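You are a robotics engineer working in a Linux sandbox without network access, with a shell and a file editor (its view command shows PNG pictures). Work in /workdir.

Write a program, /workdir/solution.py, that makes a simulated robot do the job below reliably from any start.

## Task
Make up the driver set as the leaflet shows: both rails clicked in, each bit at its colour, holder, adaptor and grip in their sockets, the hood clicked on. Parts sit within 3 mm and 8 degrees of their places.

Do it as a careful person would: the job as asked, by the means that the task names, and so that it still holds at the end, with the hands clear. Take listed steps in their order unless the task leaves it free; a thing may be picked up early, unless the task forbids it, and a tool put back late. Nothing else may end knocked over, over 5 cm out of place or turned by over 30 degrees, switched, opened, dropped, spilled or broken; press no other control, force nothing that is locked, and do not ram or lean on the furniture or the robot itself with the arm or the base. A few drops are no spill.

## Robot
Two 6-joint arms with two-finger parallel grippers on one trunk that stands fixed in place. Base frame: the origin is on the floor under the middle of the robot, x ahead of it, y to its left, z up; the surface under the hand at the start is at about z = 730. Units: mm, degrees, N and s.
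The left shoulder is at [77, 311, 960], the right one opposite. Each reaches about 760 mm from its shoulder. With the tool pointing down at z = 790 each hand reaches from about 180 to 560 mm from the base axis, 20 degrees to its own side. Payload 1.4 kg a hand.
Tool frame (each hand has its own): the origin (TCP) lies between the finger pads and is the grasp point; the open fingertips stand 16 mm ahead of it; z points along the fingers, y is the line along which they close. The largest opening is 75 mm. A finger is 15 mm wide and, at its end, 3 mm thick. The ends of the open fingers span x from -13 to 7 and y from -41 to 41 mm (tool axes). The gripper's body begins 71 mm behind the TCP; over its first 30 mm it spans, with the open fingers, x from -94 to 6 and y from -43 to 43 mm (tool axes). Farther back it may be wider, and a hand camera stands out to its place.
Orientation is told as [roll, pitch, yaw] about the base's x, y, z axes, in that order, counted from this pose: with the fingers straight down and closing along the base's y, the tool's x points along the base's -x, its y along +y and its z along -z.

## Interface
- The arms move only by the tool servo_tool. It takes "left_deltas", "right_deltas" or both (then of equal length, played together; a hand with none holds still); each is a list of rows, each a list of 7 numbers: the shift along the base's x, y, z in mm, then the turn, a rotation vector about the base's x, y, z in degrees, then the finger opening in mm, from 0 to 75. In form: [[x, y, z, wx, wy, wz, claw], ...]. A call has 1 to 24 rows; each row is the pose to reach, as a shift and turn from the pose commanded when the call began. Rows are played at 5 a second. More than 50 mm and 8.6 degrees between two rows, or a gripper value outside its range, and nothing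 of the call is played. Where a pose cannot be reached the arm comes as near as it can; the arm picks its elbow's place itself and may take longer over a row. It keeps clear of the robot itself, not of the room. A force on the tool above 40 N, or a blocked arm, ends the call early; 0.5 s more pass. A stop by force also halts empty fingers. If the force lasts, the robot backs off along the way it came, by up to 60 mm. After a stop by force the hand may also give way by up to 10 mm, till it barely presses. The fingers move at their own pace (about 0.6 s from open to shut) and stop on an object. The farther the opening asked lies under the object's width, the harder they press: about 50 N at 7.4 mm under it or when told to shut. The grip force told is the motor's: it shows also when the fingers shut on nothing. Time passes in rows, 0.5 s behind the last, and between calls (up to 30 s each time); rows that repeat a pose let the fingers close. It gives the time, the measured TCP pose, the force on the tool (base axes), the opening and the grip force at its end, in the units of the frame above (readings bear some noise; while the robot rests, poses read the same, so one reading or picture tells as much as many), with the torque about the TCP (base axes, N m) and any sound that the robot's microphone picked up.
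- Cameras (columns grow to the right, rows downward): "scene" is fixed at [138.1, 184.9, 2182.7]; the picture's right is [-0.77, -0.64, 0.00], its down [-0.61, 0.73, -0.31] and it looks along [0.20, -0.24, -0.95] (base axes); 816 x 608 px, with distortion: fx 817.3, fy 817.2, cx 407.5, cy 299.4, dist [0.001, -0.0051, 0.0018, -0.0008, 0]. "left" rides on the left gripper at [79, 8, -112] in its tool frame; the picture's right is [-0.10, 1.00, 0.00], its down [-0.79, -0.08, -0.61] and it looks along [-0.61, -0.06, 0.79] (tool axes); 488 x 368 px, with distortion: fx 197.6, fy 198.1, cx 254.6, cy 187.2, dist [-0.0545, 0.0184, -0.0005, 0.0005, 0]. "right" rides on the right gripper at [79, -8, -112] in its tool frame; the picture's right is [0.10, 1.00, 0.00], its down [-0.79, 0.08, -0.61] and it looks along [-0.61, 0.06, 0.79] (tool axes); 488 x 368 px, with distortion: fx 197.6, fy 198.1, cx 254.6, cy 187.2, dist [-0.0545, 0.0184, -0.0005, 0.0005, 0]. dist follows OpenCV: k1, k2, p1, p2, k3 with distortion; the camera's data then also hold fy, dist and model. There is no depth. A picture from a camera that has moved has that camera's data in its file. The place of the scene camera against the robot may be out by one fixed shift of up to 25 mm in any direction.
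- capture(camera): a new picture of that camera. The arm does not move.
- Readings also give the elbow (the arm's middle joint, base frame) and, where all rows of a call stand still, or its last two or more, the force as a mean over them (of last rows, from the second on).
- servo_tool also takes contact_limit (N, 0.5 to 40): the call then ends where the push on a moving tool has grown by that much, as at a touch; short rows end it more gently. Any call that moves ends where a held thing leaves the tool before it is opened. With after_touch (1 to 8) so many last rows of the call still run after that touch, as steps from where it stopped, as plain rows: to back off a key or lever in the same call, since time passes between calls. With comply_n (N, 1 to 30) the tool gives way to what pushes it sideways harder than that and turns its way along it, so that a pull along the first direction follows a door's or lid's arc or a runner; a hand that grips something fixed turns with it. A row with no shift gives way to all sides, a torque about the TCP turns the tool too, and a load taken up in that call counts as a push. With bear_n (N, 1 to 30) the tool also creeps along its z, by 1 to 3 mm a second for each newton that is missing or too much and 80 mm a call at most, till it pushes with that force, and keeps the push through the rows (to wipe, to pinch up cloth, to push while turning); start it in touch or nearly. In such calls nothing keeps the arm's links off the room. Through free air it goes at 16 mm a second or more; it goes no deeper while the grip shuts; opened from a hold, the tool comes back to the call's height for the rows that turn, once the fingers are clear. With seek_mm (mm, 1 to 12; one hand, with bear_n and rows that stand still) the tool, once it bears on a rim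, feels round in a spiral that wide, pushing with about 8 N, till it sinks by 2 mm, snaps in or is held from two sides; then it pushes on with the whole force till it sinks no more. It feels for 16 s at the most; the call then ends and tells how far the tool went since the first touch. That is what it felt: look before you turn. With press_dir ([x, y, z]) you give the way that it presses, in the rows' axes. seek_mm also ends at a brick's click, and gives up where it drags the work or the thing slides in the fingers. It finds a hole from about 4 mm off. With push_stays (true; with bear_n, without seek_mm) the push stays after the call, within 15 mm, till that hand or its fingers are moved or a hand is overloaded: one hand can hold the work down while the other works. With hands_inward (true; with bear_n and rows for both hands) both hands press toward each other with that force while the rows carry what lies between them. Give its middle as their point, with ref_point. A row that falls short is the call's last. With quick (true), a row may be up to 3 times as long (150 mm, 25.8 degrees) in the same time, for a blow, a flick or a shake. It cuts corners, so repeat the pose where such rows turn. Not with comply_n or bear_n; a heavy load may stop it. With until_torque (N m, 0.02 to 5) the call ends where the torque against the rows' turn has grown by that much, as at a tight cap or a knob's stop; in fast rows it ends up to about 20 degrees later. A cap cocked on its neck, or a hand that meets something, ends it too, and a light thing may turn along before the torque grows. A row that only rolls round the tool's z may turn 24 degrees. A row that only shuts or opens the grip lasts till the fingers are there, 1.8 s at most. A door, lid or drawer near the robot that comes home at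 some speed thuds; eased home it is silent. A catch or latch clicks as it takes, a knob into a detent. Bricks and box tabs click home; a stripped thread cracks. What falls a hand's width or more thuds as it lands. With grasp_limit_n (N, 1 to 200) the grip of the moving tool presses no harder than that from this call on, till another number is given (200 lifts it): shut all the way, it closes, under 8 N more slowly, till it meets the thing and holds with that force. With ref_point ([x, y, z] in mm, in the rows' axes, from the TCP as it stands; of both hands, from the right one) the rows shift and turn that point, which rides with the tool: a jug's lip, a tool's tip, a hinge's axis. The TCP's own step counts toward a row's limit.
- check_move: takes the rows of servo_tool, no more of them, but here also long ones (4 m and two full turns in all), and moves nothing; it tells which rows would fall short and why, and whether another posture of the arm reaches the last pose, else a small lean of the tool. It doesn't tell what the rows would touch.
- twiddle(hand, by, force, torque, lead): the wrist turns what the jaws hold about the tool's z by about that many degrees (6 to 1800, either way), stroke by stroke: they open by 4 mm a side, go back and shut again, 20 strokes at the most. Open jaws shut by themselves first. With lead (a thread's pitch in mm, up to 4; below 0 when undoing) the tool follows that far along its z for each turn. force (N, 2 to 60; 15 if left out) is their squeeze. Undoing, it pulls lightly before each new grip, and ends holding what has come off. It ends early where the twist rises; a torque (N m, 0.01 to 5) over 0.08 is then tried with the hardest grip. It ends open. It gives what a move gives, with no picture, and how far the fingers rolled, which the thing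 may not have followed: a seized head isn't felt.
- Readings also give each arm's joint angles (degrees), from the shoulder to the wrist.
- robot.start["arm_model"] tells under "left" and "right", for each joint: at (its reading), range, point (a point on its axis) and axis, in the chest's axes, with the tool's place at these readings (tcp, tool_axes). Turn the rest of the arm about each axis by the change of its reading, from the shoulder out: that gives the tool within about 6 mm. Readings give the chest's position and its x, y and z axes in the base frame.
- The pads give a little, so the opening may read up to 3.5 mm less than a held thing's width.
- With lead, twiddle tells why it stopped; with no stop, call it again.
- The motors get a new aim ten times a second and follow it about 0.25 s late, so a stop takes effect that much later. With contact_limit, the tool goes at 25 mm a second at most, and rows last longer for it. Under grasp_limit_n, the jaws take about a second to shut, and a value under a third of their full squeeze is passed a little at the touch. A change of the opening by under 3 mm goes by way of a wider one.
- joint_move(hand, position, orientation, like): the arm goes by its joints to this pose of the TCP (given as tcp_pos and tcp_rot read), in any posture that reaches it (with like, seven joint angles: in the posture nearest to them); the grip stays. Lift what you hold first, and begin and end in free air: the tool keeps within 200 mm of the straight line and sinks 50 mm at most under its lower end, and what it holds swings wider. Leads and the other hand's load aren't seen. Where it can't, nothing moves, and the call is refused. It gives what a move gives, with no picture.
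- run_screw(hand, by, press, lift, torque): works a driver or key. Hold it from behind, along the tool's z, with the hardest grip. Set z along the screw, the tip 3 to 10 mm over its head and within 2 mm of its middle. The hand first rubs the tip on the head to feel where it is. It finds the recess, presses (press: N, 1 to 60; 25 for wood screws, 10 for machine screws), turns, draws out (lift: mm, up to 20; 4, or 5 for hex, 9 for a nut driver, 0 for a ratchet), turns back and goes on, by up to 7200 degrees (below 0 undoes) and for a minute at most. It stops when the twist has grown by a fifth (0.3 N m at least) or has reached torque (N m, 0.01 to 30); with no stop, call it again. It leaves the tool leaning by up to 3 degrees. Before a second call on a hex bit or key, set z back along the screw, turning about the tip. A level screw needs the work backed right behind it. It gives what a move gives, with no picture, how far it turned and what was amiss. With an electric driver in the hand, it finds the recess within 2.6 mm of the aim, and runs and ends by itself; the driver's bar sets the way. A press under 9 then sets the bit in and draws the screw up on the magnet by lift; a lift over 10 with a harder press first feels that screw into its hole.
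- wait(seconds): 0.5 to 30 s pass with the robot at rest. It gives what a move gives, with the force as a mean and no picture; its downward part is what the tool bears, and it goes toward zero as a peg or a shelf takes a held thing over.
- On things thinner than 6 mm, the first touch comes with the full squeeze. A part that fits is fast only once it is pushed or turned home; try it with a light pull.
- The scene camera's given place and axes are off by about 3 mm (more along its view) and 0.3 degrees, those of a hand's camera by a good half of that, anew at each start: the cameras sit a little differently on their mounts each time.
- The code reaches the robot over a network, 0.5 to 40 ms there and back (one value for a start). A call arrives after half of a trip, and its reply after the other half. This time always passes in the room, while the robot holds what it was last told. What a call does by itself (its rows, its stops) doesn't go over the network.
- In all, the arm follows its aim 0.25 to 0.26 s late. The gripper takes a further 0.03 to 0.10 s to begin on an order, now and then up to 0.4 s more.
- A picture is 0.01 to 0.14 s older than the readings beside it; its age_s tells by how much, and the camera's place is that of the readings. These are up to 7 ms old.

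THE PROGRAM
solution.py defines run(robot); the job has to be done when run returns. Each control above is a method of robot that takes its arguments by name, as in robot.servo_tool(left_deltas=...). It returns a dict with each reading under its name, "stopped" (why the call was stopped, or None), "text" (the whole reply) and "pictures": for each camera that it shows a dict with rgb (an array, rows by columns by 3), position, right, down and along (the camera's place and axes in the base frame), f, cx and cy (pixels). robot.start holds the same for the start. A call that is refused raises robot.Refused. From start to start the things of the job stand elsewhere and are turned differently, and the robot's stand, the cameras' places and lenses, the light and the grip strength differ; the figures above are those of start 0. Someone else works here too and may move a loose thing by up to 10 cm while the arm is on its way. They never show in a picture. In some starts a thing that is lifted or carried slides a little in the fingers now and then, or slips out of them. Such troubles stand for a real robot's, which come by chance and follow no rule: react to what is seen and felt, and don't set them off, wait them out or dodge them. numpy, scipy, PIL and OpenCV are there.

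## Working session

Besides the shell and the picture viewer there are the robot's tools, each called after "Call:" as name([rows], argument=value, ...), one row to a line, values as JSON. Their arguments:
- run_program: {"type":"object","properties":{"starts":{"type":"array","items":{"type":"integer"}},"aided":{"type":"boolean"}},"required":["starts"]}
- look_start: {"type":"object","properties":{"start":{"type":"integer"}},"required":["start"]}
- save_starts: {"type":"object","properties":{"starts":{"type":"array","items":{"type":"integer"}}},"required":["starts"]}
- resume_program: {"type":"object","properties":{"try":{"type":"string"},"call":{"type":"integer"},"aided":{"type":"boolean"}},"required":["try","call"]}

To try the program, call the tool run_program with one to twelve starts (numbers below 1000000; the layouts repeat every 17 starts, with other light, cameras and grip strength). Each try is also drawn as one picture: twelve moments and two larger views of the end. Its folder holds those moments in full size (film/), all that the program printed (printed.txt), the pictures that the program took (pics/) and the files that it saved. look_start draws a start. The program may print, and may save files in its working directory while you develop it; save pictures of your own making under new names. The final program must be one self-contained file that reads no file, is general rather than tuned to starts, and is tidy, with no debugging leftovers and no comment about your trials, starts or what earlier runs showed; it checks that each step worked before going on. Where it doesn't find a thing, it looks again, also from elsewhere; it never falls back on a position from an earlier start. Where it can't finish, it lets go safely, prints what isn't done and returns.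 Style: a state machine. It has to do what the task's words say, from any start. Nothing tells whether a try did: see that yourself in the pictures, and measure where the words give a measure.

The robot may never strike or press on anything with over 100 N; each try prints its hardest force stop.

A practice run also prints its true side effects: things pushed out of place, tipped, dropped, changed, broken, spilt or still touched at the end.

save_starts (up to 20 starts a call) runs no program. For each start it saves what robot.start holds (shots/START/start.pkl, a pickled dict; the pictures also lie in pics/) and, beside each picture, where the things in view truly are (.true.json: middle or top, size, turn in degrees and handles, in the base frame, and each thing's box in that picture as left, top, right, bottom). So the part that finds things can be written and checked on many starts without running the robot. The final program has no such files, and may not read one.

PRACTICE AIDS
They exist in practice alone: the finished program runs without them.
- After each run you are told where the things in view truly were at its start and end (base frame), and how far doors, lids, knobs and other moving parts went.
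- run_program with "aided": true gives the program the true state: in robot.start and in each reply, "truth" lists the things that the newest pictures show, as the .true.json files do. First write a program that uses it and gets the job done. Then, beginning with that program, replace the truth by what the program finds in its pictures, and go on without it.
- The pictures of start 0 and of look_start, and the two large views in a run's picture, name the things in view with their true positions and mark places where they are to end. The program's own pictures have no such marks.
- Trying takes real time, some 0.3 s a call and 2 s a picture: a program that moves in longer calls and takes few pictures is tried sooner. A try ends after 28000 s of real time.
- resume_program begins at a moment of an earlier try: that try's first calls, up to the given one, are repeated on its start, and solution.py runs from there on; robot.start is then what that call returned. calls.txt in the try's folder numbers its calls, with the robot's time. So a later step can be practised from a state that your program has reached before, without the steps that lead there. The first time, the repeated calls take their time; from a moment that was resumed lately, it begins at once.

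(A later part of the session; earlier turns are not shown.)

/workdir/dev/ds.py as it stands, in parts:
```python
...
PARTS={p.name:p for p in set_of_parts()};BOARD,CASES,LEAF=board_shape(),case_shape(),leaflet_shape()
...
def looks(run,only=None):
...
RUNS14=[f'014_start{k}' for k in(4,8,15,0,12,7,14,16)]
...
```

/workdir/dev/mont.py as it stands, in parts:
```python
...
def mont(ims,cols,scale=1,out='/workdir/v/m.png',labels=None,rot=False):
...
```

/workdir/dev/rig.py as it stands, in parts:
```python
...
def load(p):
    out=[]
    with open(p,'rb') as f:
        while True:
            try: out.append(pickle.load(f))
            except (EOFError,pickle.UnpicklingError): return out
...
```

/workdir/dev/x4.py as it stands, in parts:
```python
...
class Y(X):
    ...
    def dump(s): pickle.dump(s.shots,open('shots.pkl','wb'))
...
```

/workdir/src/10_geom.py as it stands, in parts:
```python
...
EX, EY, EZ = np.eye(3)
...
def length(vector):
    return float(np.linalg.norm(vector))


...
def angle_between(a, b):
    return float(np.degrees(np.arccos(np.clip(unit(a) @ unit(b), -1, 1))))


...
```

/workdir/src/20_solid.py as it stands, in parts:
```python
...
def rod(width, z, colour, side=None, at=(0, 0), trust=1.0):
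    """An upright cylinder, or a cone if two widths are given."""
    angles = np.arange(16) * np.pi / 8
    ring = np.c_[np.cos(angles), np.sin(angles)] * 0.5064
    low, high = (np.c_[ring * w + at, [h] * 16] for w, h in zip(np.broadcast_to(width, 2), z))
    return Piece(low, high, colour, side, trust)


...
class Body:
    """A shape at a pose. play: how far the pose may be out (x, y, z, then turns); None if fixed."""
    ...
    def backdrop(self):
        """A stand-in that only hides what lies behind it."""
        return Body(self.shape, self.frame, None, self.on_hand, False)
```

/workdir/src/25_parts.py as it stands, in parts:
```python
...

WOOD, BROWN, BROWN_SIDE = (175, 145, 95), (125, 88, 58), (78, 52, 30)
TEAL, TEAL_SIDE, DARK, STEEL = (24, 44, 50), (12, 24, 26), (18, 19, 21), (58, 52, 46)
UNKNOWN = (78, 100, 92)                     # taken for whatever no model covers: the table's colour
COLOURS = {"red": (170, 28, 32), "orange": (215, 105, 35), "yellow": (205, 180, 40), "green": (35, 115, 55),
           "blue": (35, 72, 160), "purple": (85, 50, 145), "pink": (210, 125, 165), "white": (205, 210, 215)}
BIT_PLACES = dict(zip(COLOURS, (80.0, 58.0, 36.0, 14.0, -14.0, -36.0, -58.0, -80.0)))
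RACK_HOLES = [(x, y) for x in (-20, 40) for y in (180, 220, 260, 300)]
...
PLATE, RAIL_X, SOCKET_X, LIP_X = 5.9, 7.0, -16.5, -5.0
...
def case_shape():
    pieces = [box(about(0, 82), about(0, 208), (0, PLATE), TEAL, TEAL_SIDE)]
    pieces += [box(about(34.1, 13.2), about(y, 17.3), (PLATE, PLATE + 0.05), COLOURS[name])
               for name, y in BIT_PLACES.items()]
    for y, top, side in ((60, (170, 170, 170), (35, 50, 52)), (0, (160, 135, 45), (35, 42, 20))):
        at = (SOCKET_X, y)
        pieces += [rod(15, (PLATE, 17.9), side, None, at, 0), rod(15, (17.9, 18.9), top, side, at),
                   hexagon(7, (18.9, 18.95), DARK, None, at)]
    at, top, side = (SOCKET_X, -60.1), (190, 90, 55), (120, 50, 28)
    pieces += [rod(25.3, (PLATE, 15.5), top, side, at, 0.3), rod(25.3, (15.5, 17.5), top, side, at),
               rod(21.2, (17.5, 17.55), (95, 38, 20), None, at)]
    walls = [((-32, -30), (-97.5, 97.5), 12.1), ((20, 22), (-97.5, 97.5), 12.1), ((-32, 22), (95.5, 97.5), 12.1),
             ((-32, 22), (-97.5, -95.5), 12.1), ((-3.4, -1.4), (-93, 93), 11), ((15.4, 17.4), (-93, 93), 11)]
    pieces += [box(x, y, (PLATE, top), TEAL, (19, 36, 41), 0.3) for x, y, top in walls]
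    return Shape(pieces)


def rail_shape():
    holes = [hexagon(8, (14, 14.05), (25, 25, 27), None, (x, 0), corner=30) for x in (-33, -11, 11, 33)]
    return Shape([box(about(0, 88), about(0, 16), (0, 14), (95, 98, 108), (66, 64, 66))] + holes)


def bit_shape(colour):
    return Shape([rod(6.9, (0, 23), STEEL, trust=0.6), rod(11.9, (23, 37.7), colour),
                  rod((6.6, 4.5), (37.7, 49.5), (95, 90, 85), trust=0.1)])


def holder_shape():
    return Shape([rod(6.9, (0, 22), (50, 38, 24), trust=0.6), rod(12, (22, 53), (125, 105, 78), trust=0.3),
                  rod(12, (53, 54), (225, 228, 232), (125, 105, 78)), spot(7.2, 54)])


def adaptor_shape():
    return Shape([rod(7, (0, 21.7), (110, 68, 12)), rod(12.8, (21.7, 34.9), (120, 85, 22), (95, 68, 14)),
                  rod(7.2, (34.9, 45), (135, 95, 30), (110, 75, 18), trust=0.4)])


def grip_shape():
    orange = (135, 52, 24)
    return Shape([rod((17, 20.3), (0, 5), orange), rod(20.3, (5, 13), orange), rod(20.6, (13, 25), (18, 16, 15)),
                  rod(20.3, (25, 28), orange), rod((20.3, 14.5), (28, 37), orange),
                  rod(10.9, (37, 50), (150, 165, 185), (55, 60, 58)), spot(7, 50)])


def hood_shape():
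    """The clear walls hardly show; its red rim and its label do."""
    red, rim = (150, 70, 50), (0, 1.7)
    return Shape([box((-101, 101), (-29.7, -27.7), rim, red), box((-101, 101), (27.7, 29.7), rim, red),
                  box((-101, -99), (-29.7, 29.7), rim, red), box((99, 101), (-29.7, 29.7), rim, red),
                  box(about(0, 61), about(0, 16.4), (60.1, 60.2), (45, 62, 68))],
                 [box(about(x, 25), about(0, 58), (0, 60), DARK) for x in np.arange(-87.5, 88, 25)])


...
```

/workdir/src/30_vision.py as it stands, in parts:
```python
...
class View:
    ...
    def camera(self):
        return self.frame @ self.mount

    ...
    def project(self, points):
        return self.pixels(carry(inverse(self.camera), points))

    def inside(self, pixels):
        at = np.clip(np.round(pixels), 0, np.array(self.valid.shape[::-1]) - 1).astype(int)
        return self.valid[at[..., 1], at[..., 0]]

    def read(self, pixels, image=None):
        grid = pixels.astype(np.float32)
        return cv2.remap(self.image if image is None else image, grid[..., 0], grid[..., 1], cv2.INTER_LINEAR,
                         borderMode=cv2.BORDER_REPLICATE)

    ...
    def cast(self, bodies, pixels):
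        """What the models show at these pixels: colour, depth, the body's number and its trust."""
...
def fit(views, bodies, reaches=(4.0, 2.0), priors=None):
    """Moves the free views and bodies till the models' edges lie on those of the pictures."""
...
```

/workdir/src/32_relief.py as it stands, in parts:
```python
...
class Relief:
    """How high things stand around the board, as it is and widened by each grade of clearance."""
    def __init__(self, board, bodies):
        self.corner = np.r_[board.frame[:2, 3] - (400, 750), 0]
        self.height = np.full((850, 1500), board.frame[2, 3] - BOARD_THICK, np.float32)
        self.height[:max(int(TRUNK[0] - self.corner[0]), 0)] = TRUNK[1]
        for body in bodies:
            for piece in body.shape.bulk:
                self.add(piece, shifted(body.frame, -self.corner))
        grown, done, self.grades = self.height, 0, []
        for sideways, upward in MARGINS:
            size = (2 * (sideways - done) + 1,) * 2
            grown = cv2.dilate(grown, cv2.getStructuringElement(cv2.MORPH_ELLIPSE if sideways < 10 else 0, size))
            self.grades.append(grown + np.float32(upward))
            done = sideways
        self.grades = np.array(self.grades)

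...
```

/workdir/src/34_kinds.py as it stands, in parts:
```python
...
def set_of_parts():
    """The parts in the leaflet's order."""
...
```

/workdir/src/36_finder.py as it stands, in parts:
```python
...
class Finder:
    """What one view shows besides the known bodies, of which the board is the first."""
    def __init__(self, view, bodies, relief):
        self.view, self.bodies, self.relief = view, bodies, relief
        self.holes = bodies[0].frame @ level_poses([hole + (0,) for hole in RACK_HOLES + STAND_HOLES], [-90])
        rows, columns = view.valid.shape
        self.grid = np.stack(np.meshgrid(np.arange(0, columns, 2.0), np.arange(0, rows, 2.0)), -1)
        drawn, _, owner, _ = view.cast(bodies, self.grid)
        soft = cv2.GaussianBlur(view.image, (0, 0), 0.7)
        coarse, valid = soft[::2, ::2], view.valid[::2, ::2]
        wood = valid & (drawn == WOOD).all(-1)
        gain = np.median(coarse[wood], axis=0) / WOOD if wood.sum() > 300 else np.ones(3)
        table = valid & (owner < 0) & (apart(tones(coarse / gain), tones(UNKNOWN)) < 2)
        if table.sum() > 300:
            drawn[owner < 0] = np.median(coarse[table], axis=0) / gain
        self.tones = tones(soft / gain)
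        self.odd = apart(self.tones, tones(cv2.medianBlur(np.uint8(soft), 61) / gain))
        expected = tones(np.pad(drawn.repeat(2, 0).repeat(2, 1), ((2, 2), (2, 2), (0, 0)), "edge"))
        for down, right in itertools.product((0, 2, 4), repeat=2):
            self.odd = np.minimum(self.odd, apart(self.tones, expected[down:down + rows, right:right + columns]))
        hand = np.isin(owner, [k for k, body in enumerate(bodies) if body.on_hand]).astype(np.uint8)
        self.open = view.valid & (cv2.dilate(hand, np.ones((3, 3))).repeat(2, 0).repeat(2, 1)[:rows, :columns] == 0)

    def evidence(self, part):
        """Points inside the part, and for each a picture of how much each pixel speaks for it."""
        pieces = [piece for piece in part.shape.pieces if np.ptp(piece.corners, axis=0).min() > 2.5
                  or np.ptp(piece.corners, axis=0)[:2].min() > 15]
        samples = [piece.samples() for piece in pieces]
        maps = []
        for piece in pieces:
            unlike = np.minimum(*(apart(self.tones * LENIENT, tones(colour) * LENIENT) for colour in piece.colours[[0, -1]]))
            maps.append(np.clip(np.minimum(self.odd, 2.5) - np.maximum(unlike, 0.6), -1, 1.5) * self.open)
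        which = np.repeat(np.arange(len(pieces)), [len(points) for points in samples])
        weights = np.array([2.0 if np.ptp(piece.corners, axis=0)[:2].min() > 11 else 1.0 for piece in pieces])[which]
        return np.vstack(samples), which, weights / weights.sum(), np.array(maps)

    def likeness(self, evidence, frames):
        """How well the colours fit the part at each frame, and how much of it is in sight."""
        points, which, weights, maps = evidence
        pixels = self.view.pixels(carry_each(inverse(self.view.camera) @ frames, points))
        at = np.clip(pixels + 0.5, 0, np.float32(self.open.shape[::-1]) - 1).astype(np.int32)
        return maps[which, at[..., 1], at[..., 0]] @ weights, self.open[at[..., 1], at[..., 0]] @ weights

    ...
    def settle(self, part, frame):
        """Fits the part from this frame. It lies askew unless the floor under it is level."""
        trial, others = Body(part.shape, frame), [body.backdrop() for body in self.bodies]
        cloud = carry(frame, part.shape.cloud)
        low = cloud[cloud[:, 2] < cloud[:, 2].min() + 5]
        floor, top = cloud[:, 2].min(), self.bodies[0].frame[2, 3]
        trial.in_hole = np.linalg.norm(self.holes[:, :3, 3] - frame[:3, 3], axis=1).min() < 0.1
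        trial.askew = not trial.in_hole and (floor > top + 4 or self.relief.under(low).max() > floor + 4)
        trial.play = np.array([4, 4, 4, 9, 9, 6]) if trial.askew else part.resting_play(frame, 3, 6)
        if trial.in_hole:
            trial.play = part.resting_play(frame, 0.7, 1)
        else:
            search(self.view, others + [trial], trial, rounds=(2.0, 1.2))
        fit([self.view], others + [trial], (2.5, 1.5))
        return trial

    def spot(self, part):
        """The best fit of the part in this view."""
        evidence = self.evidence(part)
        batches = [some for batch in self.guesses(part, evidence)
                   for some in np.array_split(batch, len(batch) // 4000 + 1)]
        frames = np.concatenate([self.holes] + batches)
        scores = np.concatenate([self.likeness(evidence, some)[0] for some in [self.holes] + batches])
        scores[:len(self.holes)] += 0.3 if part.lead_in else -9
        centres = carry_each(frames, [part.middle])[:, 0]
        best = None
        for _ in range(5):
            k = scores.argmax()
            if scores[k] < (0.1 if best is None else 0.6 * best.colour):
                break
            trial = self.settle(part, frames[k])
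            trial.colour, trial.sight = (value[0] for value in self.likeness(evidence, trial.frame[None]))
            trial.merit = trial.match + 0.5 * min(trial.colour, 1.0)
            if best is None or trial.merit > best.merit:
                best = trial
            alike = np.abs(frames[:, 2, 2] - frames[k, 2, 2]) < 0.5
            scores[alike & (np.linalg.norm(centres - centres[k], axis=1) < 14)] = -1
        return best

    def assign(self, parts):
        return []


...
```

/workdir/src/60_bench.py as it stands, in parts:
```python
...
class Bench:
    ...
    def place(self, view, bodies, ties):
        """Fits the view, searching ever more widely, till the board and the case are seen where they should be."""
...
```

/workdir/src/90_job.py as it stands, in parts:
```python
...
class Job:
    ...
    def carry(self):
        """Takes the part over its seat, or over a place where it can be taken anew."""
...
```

View /workdir/v/a.png

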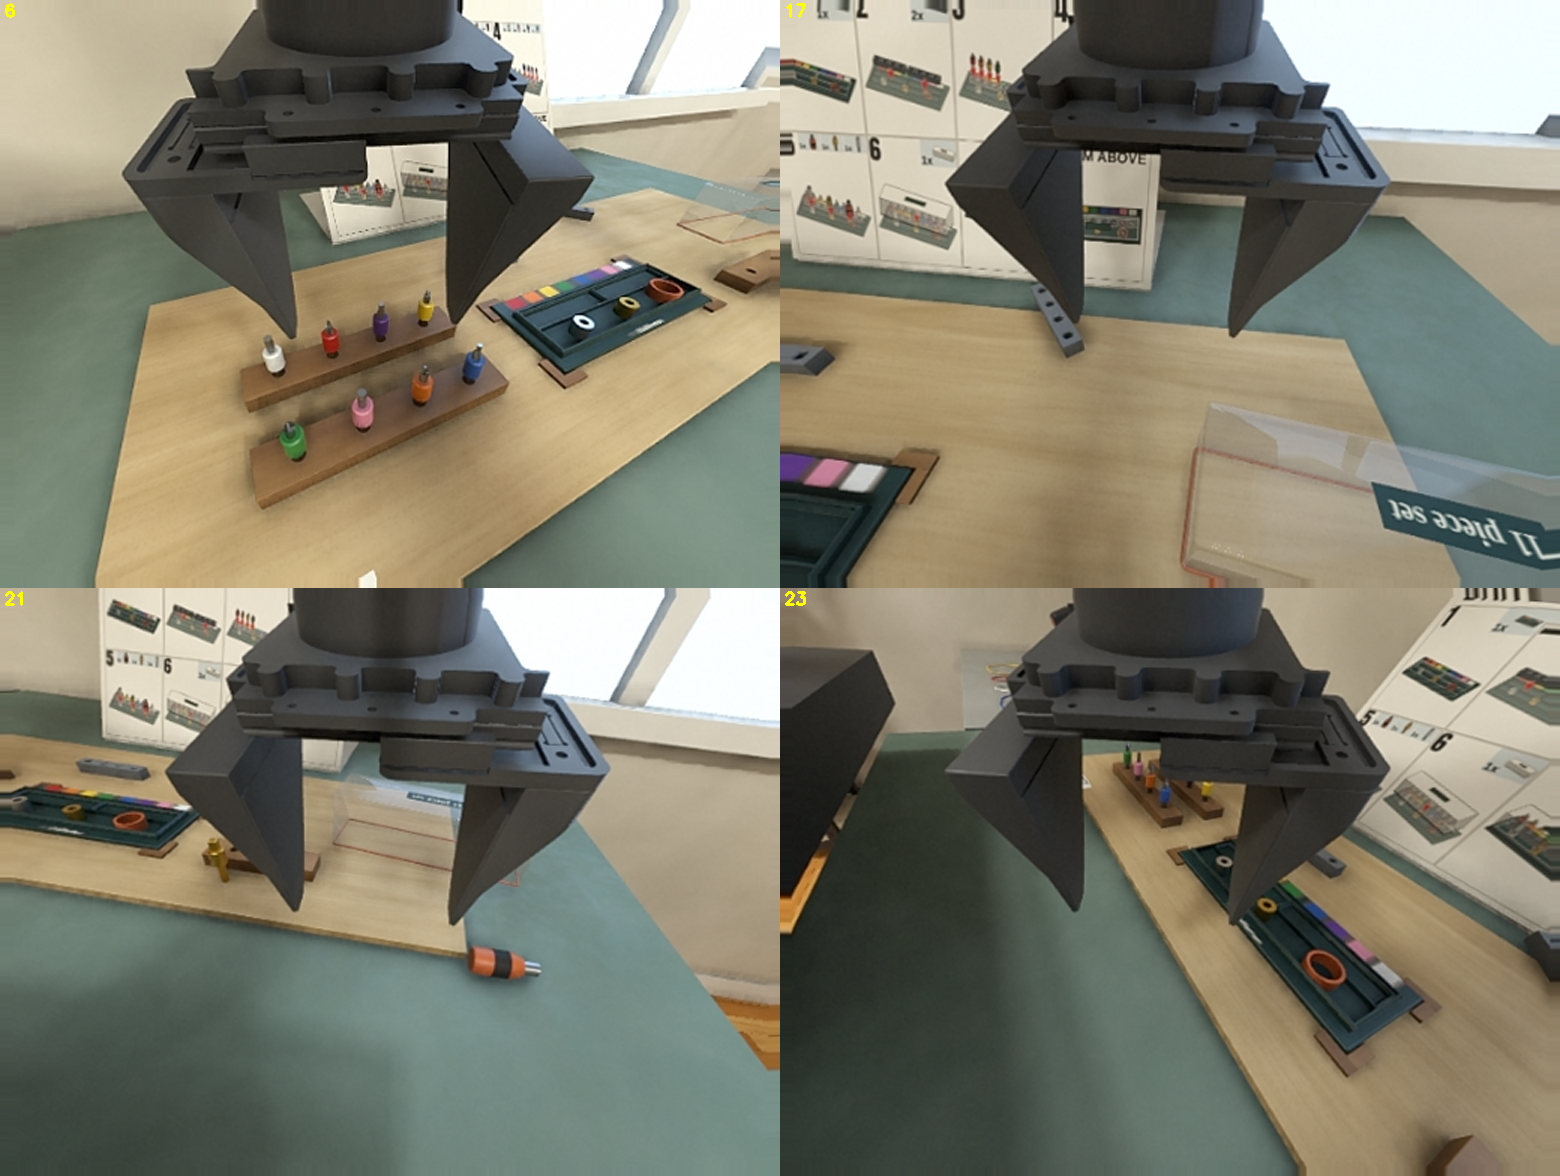

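```bash
cd /workdir; python3 - <<'E'
def sub(f,a,b):
    s=open(f).read();assert s.count(a)==1,(f,a);open(f,'w').write(s.replace(a,b))
f='src/25_parts.py'
s=open(f).read();a=s.index('COLOURS = ');b=s.index('BIT_PLACES')
s=s[:a]+'''COLOURS = {"red": ((171, 38, 38), (110, 17, 12)), "orange": ((219, 110, 45), (142, 58, 14)),       # top, side
           "yellow": ((224, 188, 36), (158, 120, 14)), "green": ((45, 108, 45), (39, 86, 32)),
           "blue": ((34, 68, 135), (27, 46, 90)), "purple": ((83, 49, 115), (52, 27, 63)),
           "pink": ((215, 126, 143), (155, 80, 90)), "white": ((225, 222, 205), (180, 172, 150))}
'''+s[b:]
open(f,'w').write(s)
sub(f,'(PLATE, PLATE + 0.05), COLOURS[name])','(PLATE, PLATE + 0.05), COLOURS[name][0])')
sub(f,'rod(11.9, (23, 37.7), colour),','rod(11.9, (23, 37.7), *colours),')
sub(f,'def bit_shape(colour):','def bit_shape(colours):')
sub(f,'(37.7, 49.5), (95, 90, 85), trust=0.1)','(37.7, 49.5), (75, 68, 58), trust=0.1)')
sub(f,'(18, 19, 21), (58, 52, 46)','(18, 17, 16), (42, 34, 26)')
sub(f,'(24, 44, 50), (12, 24, 26)','(25, 41, 42), (15, 24, 22)')
sub(f,'(125, 88, 58), (78, 52, 30)','(120, 85, 54), (70, 43, 21)')
sub(f,'(95, 98, 108), (66, 64, 66))','(98, 101, 101), (56, 53, 48))')
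sub(f,'''rod(7, (0, 21.7), (110, 68, 12)), rod(12.8, (21.7, 34.9), (120, 85, 22), (95, 68, 14)),
                  rod(7.2, (34.9, 45), (135, 95, 30), (110, 75, 18), trust=0.4)''','''rod(7, (0, 21.7), (98, 62, 12)), rod(12.8, (21.7, 34.9), (160, 130, 45), (105, 69, 13)),
                  rod(7.2, (34.9, 45), (180, 155, 65), (103, 66, 11), trust=0.4)''')
sub(f,'orange = (135, 52, 24)','orange = (125, 51, 23)')
sub(f,'(60.1, 60.2), (45, 62, 68))','(60.1, 60.2), (52, 72, 76))')
sub(f,'(125, 105, 78), trust=0.3)','(127, 105, 73), trust=0.3)')
sub(f,'(225, 228, 232), (125, 105, 78))','(240, 238, 228), (127, 105, 73))')
f='src/36_finder.py'
sub(f,'''    def assign(self, parts):
        return []
''','''    def explain(self, body):
        """Takes a body that has been found out of what is still to be explained."""
        rows, columns = self.open.shape
        shown = np.uint8(self.view.cast([body], self.grid)[2] == 0)
        self.odd[cv2.dilate(shown, np.ones((3, 3))).repeat(2, 0).repeat(2, 1)[:rows, :columns] > 0] = 0
        self.taken.append(body)

    def assign(self, parts):
        """The parts that this view shows, each with its fit. The surest has the first claim to a place."""
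        fits = {part: self.spot(part) for part in parts}
        while any(fits.values()):
            part = max((part for part in fits if fits[part]), key=lambda part: fits[part].merit)
            best = fits.pop(part)
            yield part, best
            self.explain(best)
            for other, trial in fits.items():
                if trial and self.likeness(self.evidence(other), trial.frame[None])[0][0] < trial.colour - 0.05:
                    fits[other] = self.spot(other)
''')
sub(f,'''        self.open = view.valid &''','''        self.taken = []
        self.open = view.valid &''')
sub(f,'''    def evidence(self, part):''','''        for body in bodies:
            if isinstance(body, Part) and not body.seated and not body.on_hand:
                self.explain(body)

    def evidence(self, part):''')
s=open(f).read().replace('[:rows, :columns] == 0)\n\n        for body','[:rows, :columns] == 0)\n        for body in bodies:#X').replace('#X in bodies:','');open(f,'w').write(s)
sub(f,'''trial, others = Body(part.shape, frame), [body.backdrop() for body in self.bodies]''','''trial, others = Body(part.shape, frame), [body.backdrop() for body in dict.fromkeys(self.bodies + self.taken)]''')
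sub(f,'''            if best is None or trial.merit > best.merit:
                best = trial''','''            if self.credible(part, trial) and (best is None or trial.merit > best.merit):
                best = trial''')
sub(f,'''    def explain(self, body):''','''    def credible(self, part, trial):
        return trial.sight > 0.6 and trial.seen > 8 and trial.merit > 0.6

    def explain(self, body):''')
E
sed -n 18,45p src/36_finder.py
cd dev; cat > t19.py <<'E'
from ds import *
rows=[];t0=time.time();N=0
for run in eval(sys.argv[1]):
    for s,v,B,K,T in looks(run):
        F=Finder(v,B,Relief(B[0],B[:3]));op=F.open.copy();P=set_of_parts();got=[];N+=1
        for p,t in F.assign(P):
            c=carry(t.frame,p.middle);E=[(length(c-carry(f,p.middle)),k) for k,(n,f,_) in enumerate(T) if n==p.name];e,k=min(E)
            up=T[k][2].get('tilt',0);ang=angle_between(t.frame[:3,2],EZ)
            if e<8: got.append(k)
            rows.append(dict(run=run,n=s['n'],name=p.name,e=e,ang=abs(ang-up),colour=t.colour,match=t.match,seen=t.seen,sight=t.sight,d=length(c-v.camera[:3,3]),askew=t.askew,hole=t.in_hole,px=v.project(c),up=t.frame[2,2]))
        for k,(n,f,_) in enumerate(T):
            c=carry(f,PARTS[n].middle);px=v.project(carry(f,PARTS[n].shape.cloud))
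            if k not in got and v.inside(px).all() and op[tuple(px.T[::-1].astype(int))].mean()>.85 and length(c-v.camera[:3,3])<330: rows.append(dict(run=run,n=s['n'],name=n,e=None,d=length(c-v.camera[:3,3])))
pickle.dump(rows,open(f'/workdir/v/det{sys.argv[2]}.pkl','wb'));print((time.time()-t0)/N)
E
cat > t16.py <<'E'
from lib import *
rows=sum([pickle.load(open(f'/workdir/v/det{k}.pkl','rb')) for k in(0,1)],[])
f=lambda r:'%d/%d/n%d/d%d%s%s%s'%(100*r['colour'],100*r['match'],r['seen'],r['d'],'A'*r['askew'],'H'*int(r['hole']),'L'*int(r['up']<.7))
m=lambda r:r['match']+.5*min(r['colour'],1)
for n in dict.fromkeys(sorted(r['name'] for r in rows)):
    R=[r for r in rows if r['name']==n];g=[r for r in R if r['e'] is not None and r['e']<8 and r['ang']<30];b=[r for r in R if r['e'] is not None and not(r['e']<8 and r['ang']<30)]
    print(n,'hit',len(g),'e%.1f/%.1f'%(np.median([r['e'] for r in g]),max(r['e'] for r in g)) if g else '','missed',[r['run'][9:]+':%d'%r['n'] for r in R if r['e'] is None][:8],'worst',*[f(r) for r in sorted(g,key=m)[:4]],'\n     FALSE',len(b),*[f(r)+'(%s:%d e%d)'%(r['run'][9:],r['n'],r['e']) for r in sorted(b,key=m)[::-1][:4]])
E
export OMP_NUM_THREADS=1 OPENBLAS_NUM_THREADS=1; (python3 t19.py 'RUNS14[:4]' 0 & python3 t19.py 'RUNS14[4:]' 1; wait); python3 t16.py
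```

```text
class Finder:
    """What one view shows besides the known bodies, of which the board is the first."""

    def __init__(self, view, bodies, relief):
        self.view, self.bodies, self.relief = view, bodies, relief
        self.holes = bodies[0].frame @ level_poses([hole + (0,) for hole in RACK_HOLES + STAND_HOLES], [-90])
        rows, columns = view.valid.shape
        self.grid = np.stack(np.meshgrid(np.arange(0, columns, 2.0), np.arange(0, rows, 2.0)), -1)
        drawn, _, owner, _ = view.cast(bodies, self.grid)
        soft = cv2.GaussianBlur(view.image, (0, 0), 0.7)
        coarse, valid = soft[::2, ::2], view.valid[::2, ::2]
        wood = valid & (drawn == WOOD).all(-1)
        gain = np.median(coarse[wood], axis=0) / WOOD if wood.sum() > 300 else np.ones(3)
        table = valid & (owner < 0) & (apart(tones(coarse / gain), tones(UNKNOWN)) < 2)
        if table.sum() > 300:
            drawn[owner < 0] = np.median(coarse[table], axis=0) / gain
        self.tones = tones(soft / gain)
        self.odd = apart(self.tones, tones(cv2.medianBlur(np.uint8(soft), 61) / gain))
        expected = tones(np.pad(drawn.repeat(2, 0).repeat(2, 1), ((2, 2), (2, 2), (0, 0)), "edge"))
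        for down, right in itertools.product((0, 2, 4), repeat=2):
            self.odd = np.minimum(self.odd, apart(self.tones, expected[down:down + rows, right:right + columns]))
        hand = np.isin(owner, [k for k, body in enumerate(bodies) if body.on_hand]).astype(np.uint8)
        self.taken = []
        self.open = view.valid & (cv2.dilate(hand, np.ones((3, 3))).repeat(2, 0).repeat(2, 1)[:rows, :columns] == 0)
        for body in bodies:
            if isinstance(body, Part) and not body.seated and not body.on_hand:
                self.explain(body)
6.353442821237776
6.359768503242069Traceback (most recent call last):
  File "/workdir/dev/t16.py", line 7, in <module>
    print(n,'hit',len(g),'e%.1f/%.1f'%(np.median([r['e'] for r in g]),max(r['e'] for r in g)) if g else '','missed',[r['run'][9:]+':%d'%r['n'] for r in R if r['e'] is None][:8],'worst',*[f(r) for r in sorted(g,key=m)[:4]],'\n     FALSE',len(b),*[f(r)+'(%s:%d e%d)'%(r['run'][9:],r['n'],r['e']) for r in sorted(b,key=m)[::-1][:4]])
                                                                                                                                                                                           ~^^^
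  File "/workdir/dev/t16.py", line 3, in <lambda>
    f=lambda r:'%d/%d/n%d/d%d%s%s%s'%(100*r['colour'],100*r['match'],r['seen'],r['d'],'A'*r['askew'],'H'*int(r['hole']),'L'*int(r['up']<.7))
                                                                                      ~~~^~~~~~~~~~~
TypeError: can't multiply sequence by non-int of type 'numpy.bool'
```

```bash
cd /workdir/dev; sed -i "s/'A'\*r\['askew'\]/'A'*int(r['askew'])/" t16.py; python3 t16.py
```

```text
adaptor hit 23 e0.8/2.3 missed [] worst 146/39/n36/d192 123/49/n37/d191 145/49/n41/d191 150/55/n34/d260 
     FALSE 16 110/77/n20/d264AL(0:6 e316) 120/73/n14/d282AL(14:6 e318) 51/60/n14/d247A(4:23 e181) 66/51/n14/d250AL(16:26 e218)
blue bit hit 27 e0.3/6.0 missed [] worst 75/79/n22/d213H 88/72/n20/d367H 83/80/n33/d202H 86/78/n18/d605H 
     FALSE 4 55/77/n18/d344A(15:15 e17) 45/77/n12/d284AL(7:15 e208) 23/72/n11/d297AL(8:23 e208) 37/51/n13/d272AL(16:15 e208)
green bit hit 19 e0.5/3.0 missed [] worst 17/63/n14/d505H 24/60/n16/d503H 93/48/n27/d188H 47/75/n16/d473H 
     FALSE 10 71/78/n9/d304AL(12:23 e285) 55/83/n11/d300AL(7:23 e286) 46/74/n13/d438AL(16:19 e296) 28/78/n11/d291AL(8:15 e286)
grip hit 15 e0.6/2.5 missed ['0:15'] worst 49/61/n89/d245L 38/73/n34/d306 66/63/n67/d259L 105/50/n63/d294L 
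     FALSE 0
holder hit 1 e0.3/0.3 missed ['4:15', '4:19', '8:15', '8:19', '15:15', '15:19', '0:15', '0:19'] worst 9/93/n49/d207H 
     FALSE 32 92/100/n14/d354AL(7:6 e216) 67/100/n15/d311AL(8:23 e310) 96/69/n19/d345L(12:8 e233) 71/76/n17/d326L(8:15 e257)
hood hit 7 e1.0/2.3 missed ['15:17', '0:17', '12:15', '7:17'] worst 52/77/n234/d216 27/98/n200/d286 67/85/n169/d214 112/79/n285/d178 
     FALSE 7 14/72/n138/d269A(14:15 e19) 30/63/n94/d193A(15:15 e209) 15/59/n103/d224A(12:28 e421) 75/26/n239/d323(14:28 e314)
orange bit hit 25 e0.4/1.0 missed [] worst 18/68/n19/d434H 36/71/n20/d401H 22/87/n16/d277H 70/64/n17/d416H 
     FALSE 6 30/60/n23/d264AL(14:25 e166) 6/70/n18/d171A(15:13 e178) 53/44/n16/d300AL(15:15 e169) 67/34/n31/d279AL(12:25 e176)
pink bit hit 20 e0.4/0.6 missed [] worst 56/73/n17/d467H 80/71/n18/d469H 72/85/n12/d683H 102/76/n24/d192H 
     FALSE 2 42/46/n10/d188AL(12:8 e185) 17/55/n24/d259AL(7:8 e315)
purple bit hit 21 e0.4/7.8 missed ['8:6', '12:6', '7:6'] worst 26/83/n10/d389H 101/70/n18/d434H 104/73/n19/d415H 102/74/n26/d285H 
     FALSE 16 102/98/n19/d231A(12:6 e10) 101/97/n19/d232A(7:6 e11) 99/97/n22/d220A(8:6 e8) 83/98/n9/d413AL(0:21 e268)
rail hit 39 e0.4/7.5 missed ['8:8', '8:17', '15:13', '12:17', '12:25', '7:17', '14:13'] worst 64/30/n52/d413 92/64/n149/d193 61/84/n123/d283 109/67/n97/d269A 
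     FALSE 41 98/84/n32/d307A(4:17 e25) 74/79/n46/d398AL(8:17 e24) 106/63/n107/d400(14:28 e23) 122/62/n39/d280AL(0:23 e172)
red bit hit 21 e0.4/7.0 missed ['4:6', '0:13', '16:6'] worst 47/64/n20/d215H 37/72/n15/d242H 72/57/n23/d204A 87/53/n25/d319H 
     FALSE 12 65/74/n21/d215A(16:6 e10) 86/60/n25/d309A(0:13 e15) 67/63/n23/d214A(4:6 e9) 61/58/n20/d210A(8:6 e12)
white bit hit 24 e0.4/0.6 missed ['7:6'] worst 38/52/n16/d507H 52/58/n15/d500H 32/83/n14/d741H 62/77/n18/d488H 
     FALSE 21 108/97/n11/d283AL(7:6 e35) 113/59/n22/d303L(12:17 e413) 66/73/n15/d257AL(12:15 e376) 124/52/n30/d239L(12:25 e414)
yellow bit hit 26 e0.3/8.0 missed ['15:28', '0:6', '14:6', '14:28', '16:29'] worst 74/67/n17/d394H 74/70/n17/d401H 78/70/n20/d382H 82/68/n18/d387H 
     FALSE 9 87/96/n11/d288AL(14:28 e37) 100/88/n8/d291AL(15:28 e41) 78/94/n13/d256AL(16:29 e28) 89/60/n22/d360A(0:15 e18)
```

```bash
cd /workdir/dev; cat > /tmp/q.py <<'E'
import sys;sys.path.insert(0,'/workdir/dev')
from ds import *
ims=[]
for run in RUNS14:
  for s,v,B,K,T in looks(run):
    for n,f,t in T:
        if n=='holder':
            c=carry(f,(0,0,32));px=v.project(c);d=length(c-v.camera[:3,3])
            if d<260 and 40<px[0]<480 and 40<px[1]<350 and v.cast(B,px[None])[2][0]!=3 and len(ims)<18:
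                x,y=px.astype(int);ims.append(cv2.resize(np.uint8(v.image[y-35:y+35,x-28:x+28][::-1,::-1,::-1]),None,fx=3,fy=3,interpolation=cv2.INTER_CUBIC))
mont(ims,9,1,'/workdir/v/a.png')
E
python3 /tmp/q.py
```

```text
(no output)
```

View /workdir/v/a.png

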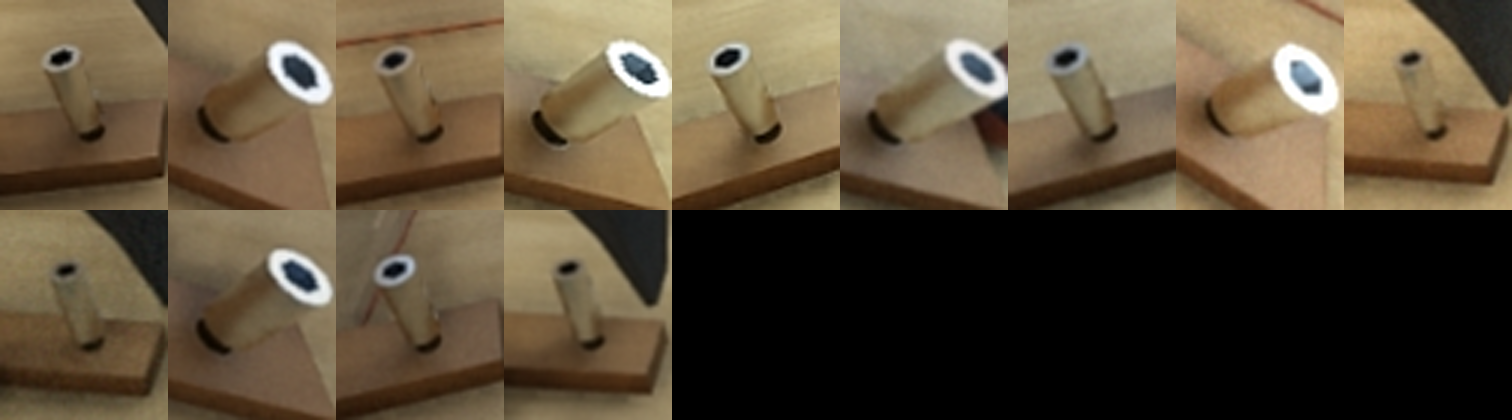

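```bash
cd /workdir; ls; wc -l src/*.py; cat build.py; cat src/00*.py 2>/dev/null; cat src/05_dev.py src/10_geom.py src/20_solid.py
```

```text
build.py
dev
pics
runs
shots
solution.py
src
start0
v
     1 src/05_dev.py
    93 src/10_geom.py
    95 src/20_solid.py
   108 src/25_parts.py
   293 src/30_vision.py
    97 src/32_relief.py
   162 src/34_kinds.py
   148 src/36_finder.py
    81 src/40_chain.py
   226 src/50_arm.py
   183 src/60_bench.py
   125 src/70_plan.py
    93 src/80_hands.py
   291 src/90_job.py
  1996 total
import glob,sys
text=''.join(open(f).read() for f in sorted(glob.glob('/workdir/src/*.py')))
if 'final' in sys.argv: text=''.join(l for l in text.splitlines(True) if not l.rstrip().endswith('#D'))
open('/workdir/solution.py','w').write(text);compile(text,'solution.py','exec');print(len(text.splitlines()),'lines')
import sys; sys.path.insert(0, "/workdir/dev"); from hooks import log, shot, wrap, finish  #D
import collections
import copy
import enum
import functools
import itertools

import cv2
import numpy as np
from scipy.linalg import block_diag
from scipy.spatial.transform import Rotation
from scipy.stats import qmc

# ---------------------------------------------------------------------------------------------
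# Geometry. Poses are 4 x 4 matrices; lengths are in mm and angles in degrees.
# ---------------------------------------------------------------------------------------------

EX, EY, EZ = np.eye(3)
TOOL_DOWN = np.diag([-1.0, 1.0, -1.0])


def turn(vector):
    return cv2.Rodrigues(np.radians(np.asarray(vector, float)))[0]


def turn_of(matrix):
    return np.degrees(Rotation.from_matrix(matrix).as_rotvec())


def pose(place=(0, 0, 0), axes=None):
    out = np.eye(4)
    out[:3, 3] = place
    if axes is not None:
        out[:3, :3] = axes
    return out


def inverse(frame):
    return pose(-frame[:3, :3].T @ frame[:3, 3], frame[:3, :3].T)


def carry(frame, points):
    return np.asarray(points, float) @ frame[:3, :3].T + frame[:3, 3]


def carry_each(frames, points):
    """The points as each of many frames carries them."""
    return np.float32(points) @ np.float32(frames[:, :3, :3]).swapaxes(1, 2) + np.float32(frames[:, None, :3, 3])


def shifted(frames, shift):
    out = np.array(frames)
    out[..., :3, 3] += shift
    return out


def level_poses(places, headings):
    """Every heading at every place."""
    turns = np.array([pose(axes=turn(EZ * heading)) for heading in headings])
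    return shifted(np.tile(turns, (len(places), 1, 1)), np.repeat(places, len(turns), axis=0))


def lattice(*ranges):
    return np.stack(np.meshgrid(*ranges, indexing="ij"), -1).reshape(-1, len(ranges)).astype(float)


def nudged(frame, step):
    """The frame shifted by step[:3] and turned about its own origin by step[3:], in base axes."""
    return pose(frame[:3, 3] + step[:3], turn(step[3:]) @ frame[:3, :3])


def step_between(start, end):
    return np.r_[end[:3, 3] - start[:3, 3], turn_of(end[:3, :3] @ start[:3, :3].T)]


def length(vector):
    return float(np.linalg.norm(vector))


def unit(vector):
    return vector / np.maximum(np.linalg.norm(vector, axis=-1, keepdims=True), 1e-9)


def azimuth(vector):
    return float(np.degrees(np.arctan2(vector[1], vector[0])))


def angle_between(a, b):
    return float(np.degrees(np.arccos(np.clip(unit(a) @ unit(b), -1, 1))))


def tool_axes(heading, lean, roll=0.0):
    """A tool that leans forward along the heading and is then rolled about its fingers."""
    return turn(EZ * heading) @ turn(-EY * lean) @ turn(EZ * roll) @ TOOL_DOWN


# ---------------------------------------------------------------------------------------------
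# Solid models: everything is made of convex pieces of one colour each.
# ---------------------------------------------------------------------------------------------

class Piece:
    """A convex solid between two rings of corners. The edges of a piece of trust 0 are not used."""

    def __init__(self, low, high, colour, side=None, trust=1.0):
        low, high = np.asarray(low, float), np.asarray(high, float)
        count = len(low)
        self.corners = np.vstack([low, high])
        self.trust = trust
        here, ahead = np.arange(count), np.roll(np.arange(count), -1)
        walls = np.cross(high[ahead] - low, high - low[ahead])
        caps = [np.cross(ring - ring.mean(0), ring[ahead] - ring.mean(0)).sum(0) for ring in (low, high)]
        normals = unit(np.vstack([walls, caps]))
        centres = np.vstack([(low + high + low[ahead] + high[ahead]) / 4, low.mean(0), high.mean(0)])
        outward = np.sign(np.sum(normals * (centres - self.corners.mean(0)), axis=1))
        self.normals = normals * outward[:, None]
        self.offsets = np.sum(self.normals * centres, axis=1)
        self.colours = np.array([colour if side is None else side] * count + [colour] * 2, float)
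        self.ends = np.vstack([np.c_[here, ahead], np.c_[here, ahead] + count, np.c_[ahead, ahead + count]])
        self.faces = np.vstack([np.c_[here, np.full(count, count)], np.c_[here, np.full(count, count + 1)],
                                np.c_[here, ahead]])
        self.sharp = np.r_[np.ones(2 * count, bool), np.full(count, count < 9)]

    def samples(self):
        """Points well inside, the more the larger the piece looks."""
        low, high = self.corners.min(0), self.corners.max(0)
        rim = np.minimum(1.6, (high - low) / 2.1)
        points = low + rim + (high - low - 2 * rim) * qmc.Halton(3, scramble=False).random(120)[1:]
        inside = (points @ self.normals.T < self.offsets - 0.8 * np.abs(self.normals) @ rim).all(1)
        return points[inside][:int(min(np.prod(np.sort(high - low)[1:]) / 14, 40))]


def box(x, y, z, colour, side=None, trust=1.0):
    ring = np.array([(x[0], y[0]), (x[1], y[0]), (x[1], y[1]), (x[0], y[1])], float)
    return Piece(np.c_[ring, [z[0]] * 4], np.c_[ring, [z[1]] * 4], colour, side, trust)


def rod(width, z, colour, side=None, at=(0, 0), trust=1.0):
    """An upright cylinder, or a cone if two widths are given."""
    angles = np.arange(16) * np.pi / 8
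    ring = np.c_[np.cos(angles), np.sin(angles)] * 0.5064
    low, high = (np.c_[ring * w + at, [h] * 16] for w, h in zip(np.broadcast_to(width, 2), z))
    return Piece(low, high, colour, side, trust)


def hexagon(flats, z, colour, side=None, at=(0, 0), trust=1.0, corner=0.0):
    """An upright hexagonal prism with a corner in the given direction."""
    angles = np.radians(np.arange(6) * 60 + corner)
    ring = np.c_[np.cos(angles), np.sin(angles)] * flats / np.sqrt(3) + at
    return Piece(np.c_[ring, [z[0]] * 6], np.c_[ring, [z[1]] * 6], colour, side, trust)


def about(middle, size):
    return middle - size / 2, middle + size / 2


class Shape:
    """Pieces that move together. Clear ones take up room, but do not show."""

    def __init__(self, pieces, clear=()):
        self.pieces, self.bulk = pieces, pieces + list(clear)
        first_face = np.cumsum([0] + [len(p.normals) for p in pieces])
        self.first_corner = np.cumsum([0] + [len(p.corners) for p in pieces])[:-1]
        self.corners = np.vstack([p.corners for p in pieces])
        self.normals = np.vstack([p.normals for p in pieces])
        self.offsets = np.concatenate([p.offsets for p in pieces])
        self.ends = np.vstack([p.corners[p.ends] for p in pieces])
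        self.faces = np.vstack([p.faces + first for p, first in zip(pieces, first_face)])
        self.sharp = np.concatenate([p.sharp for p in pieces])
        self.trust = np.concatenate([np.full(len(p.ends), p.trust) for p in pieces])

    def cloud(self):
        """Points along all edges, for finding out what the shape would run into."""
        points = np.vstack([np.linspace(a, b, int(length(b - a) / 8) + 2)
                            for piece in self.bulk for a, b in piece.corners[piece.ends]])
        return points[np.unique(np.floor(points / 6), axis=0, return_index=True)[1]]


class Body:
    """A shape at a pose. play: how far the pose may be out (x, y, z, then turns); None if fixed."""

    def __init__(self, shape, frame, play=None, on_hand=False, used=True):
        self.shape, self.frame, self.play, self.on_hand, self.used = shape, frame, play, on_hand, used
        self.seen = self.match = 0.0
        self.spread = None

    def backdrop(self):
        """A stand-in that only hides what lies behind it."""
        return Body(self.shape, self.frame, None, self.on_hand, False)
```

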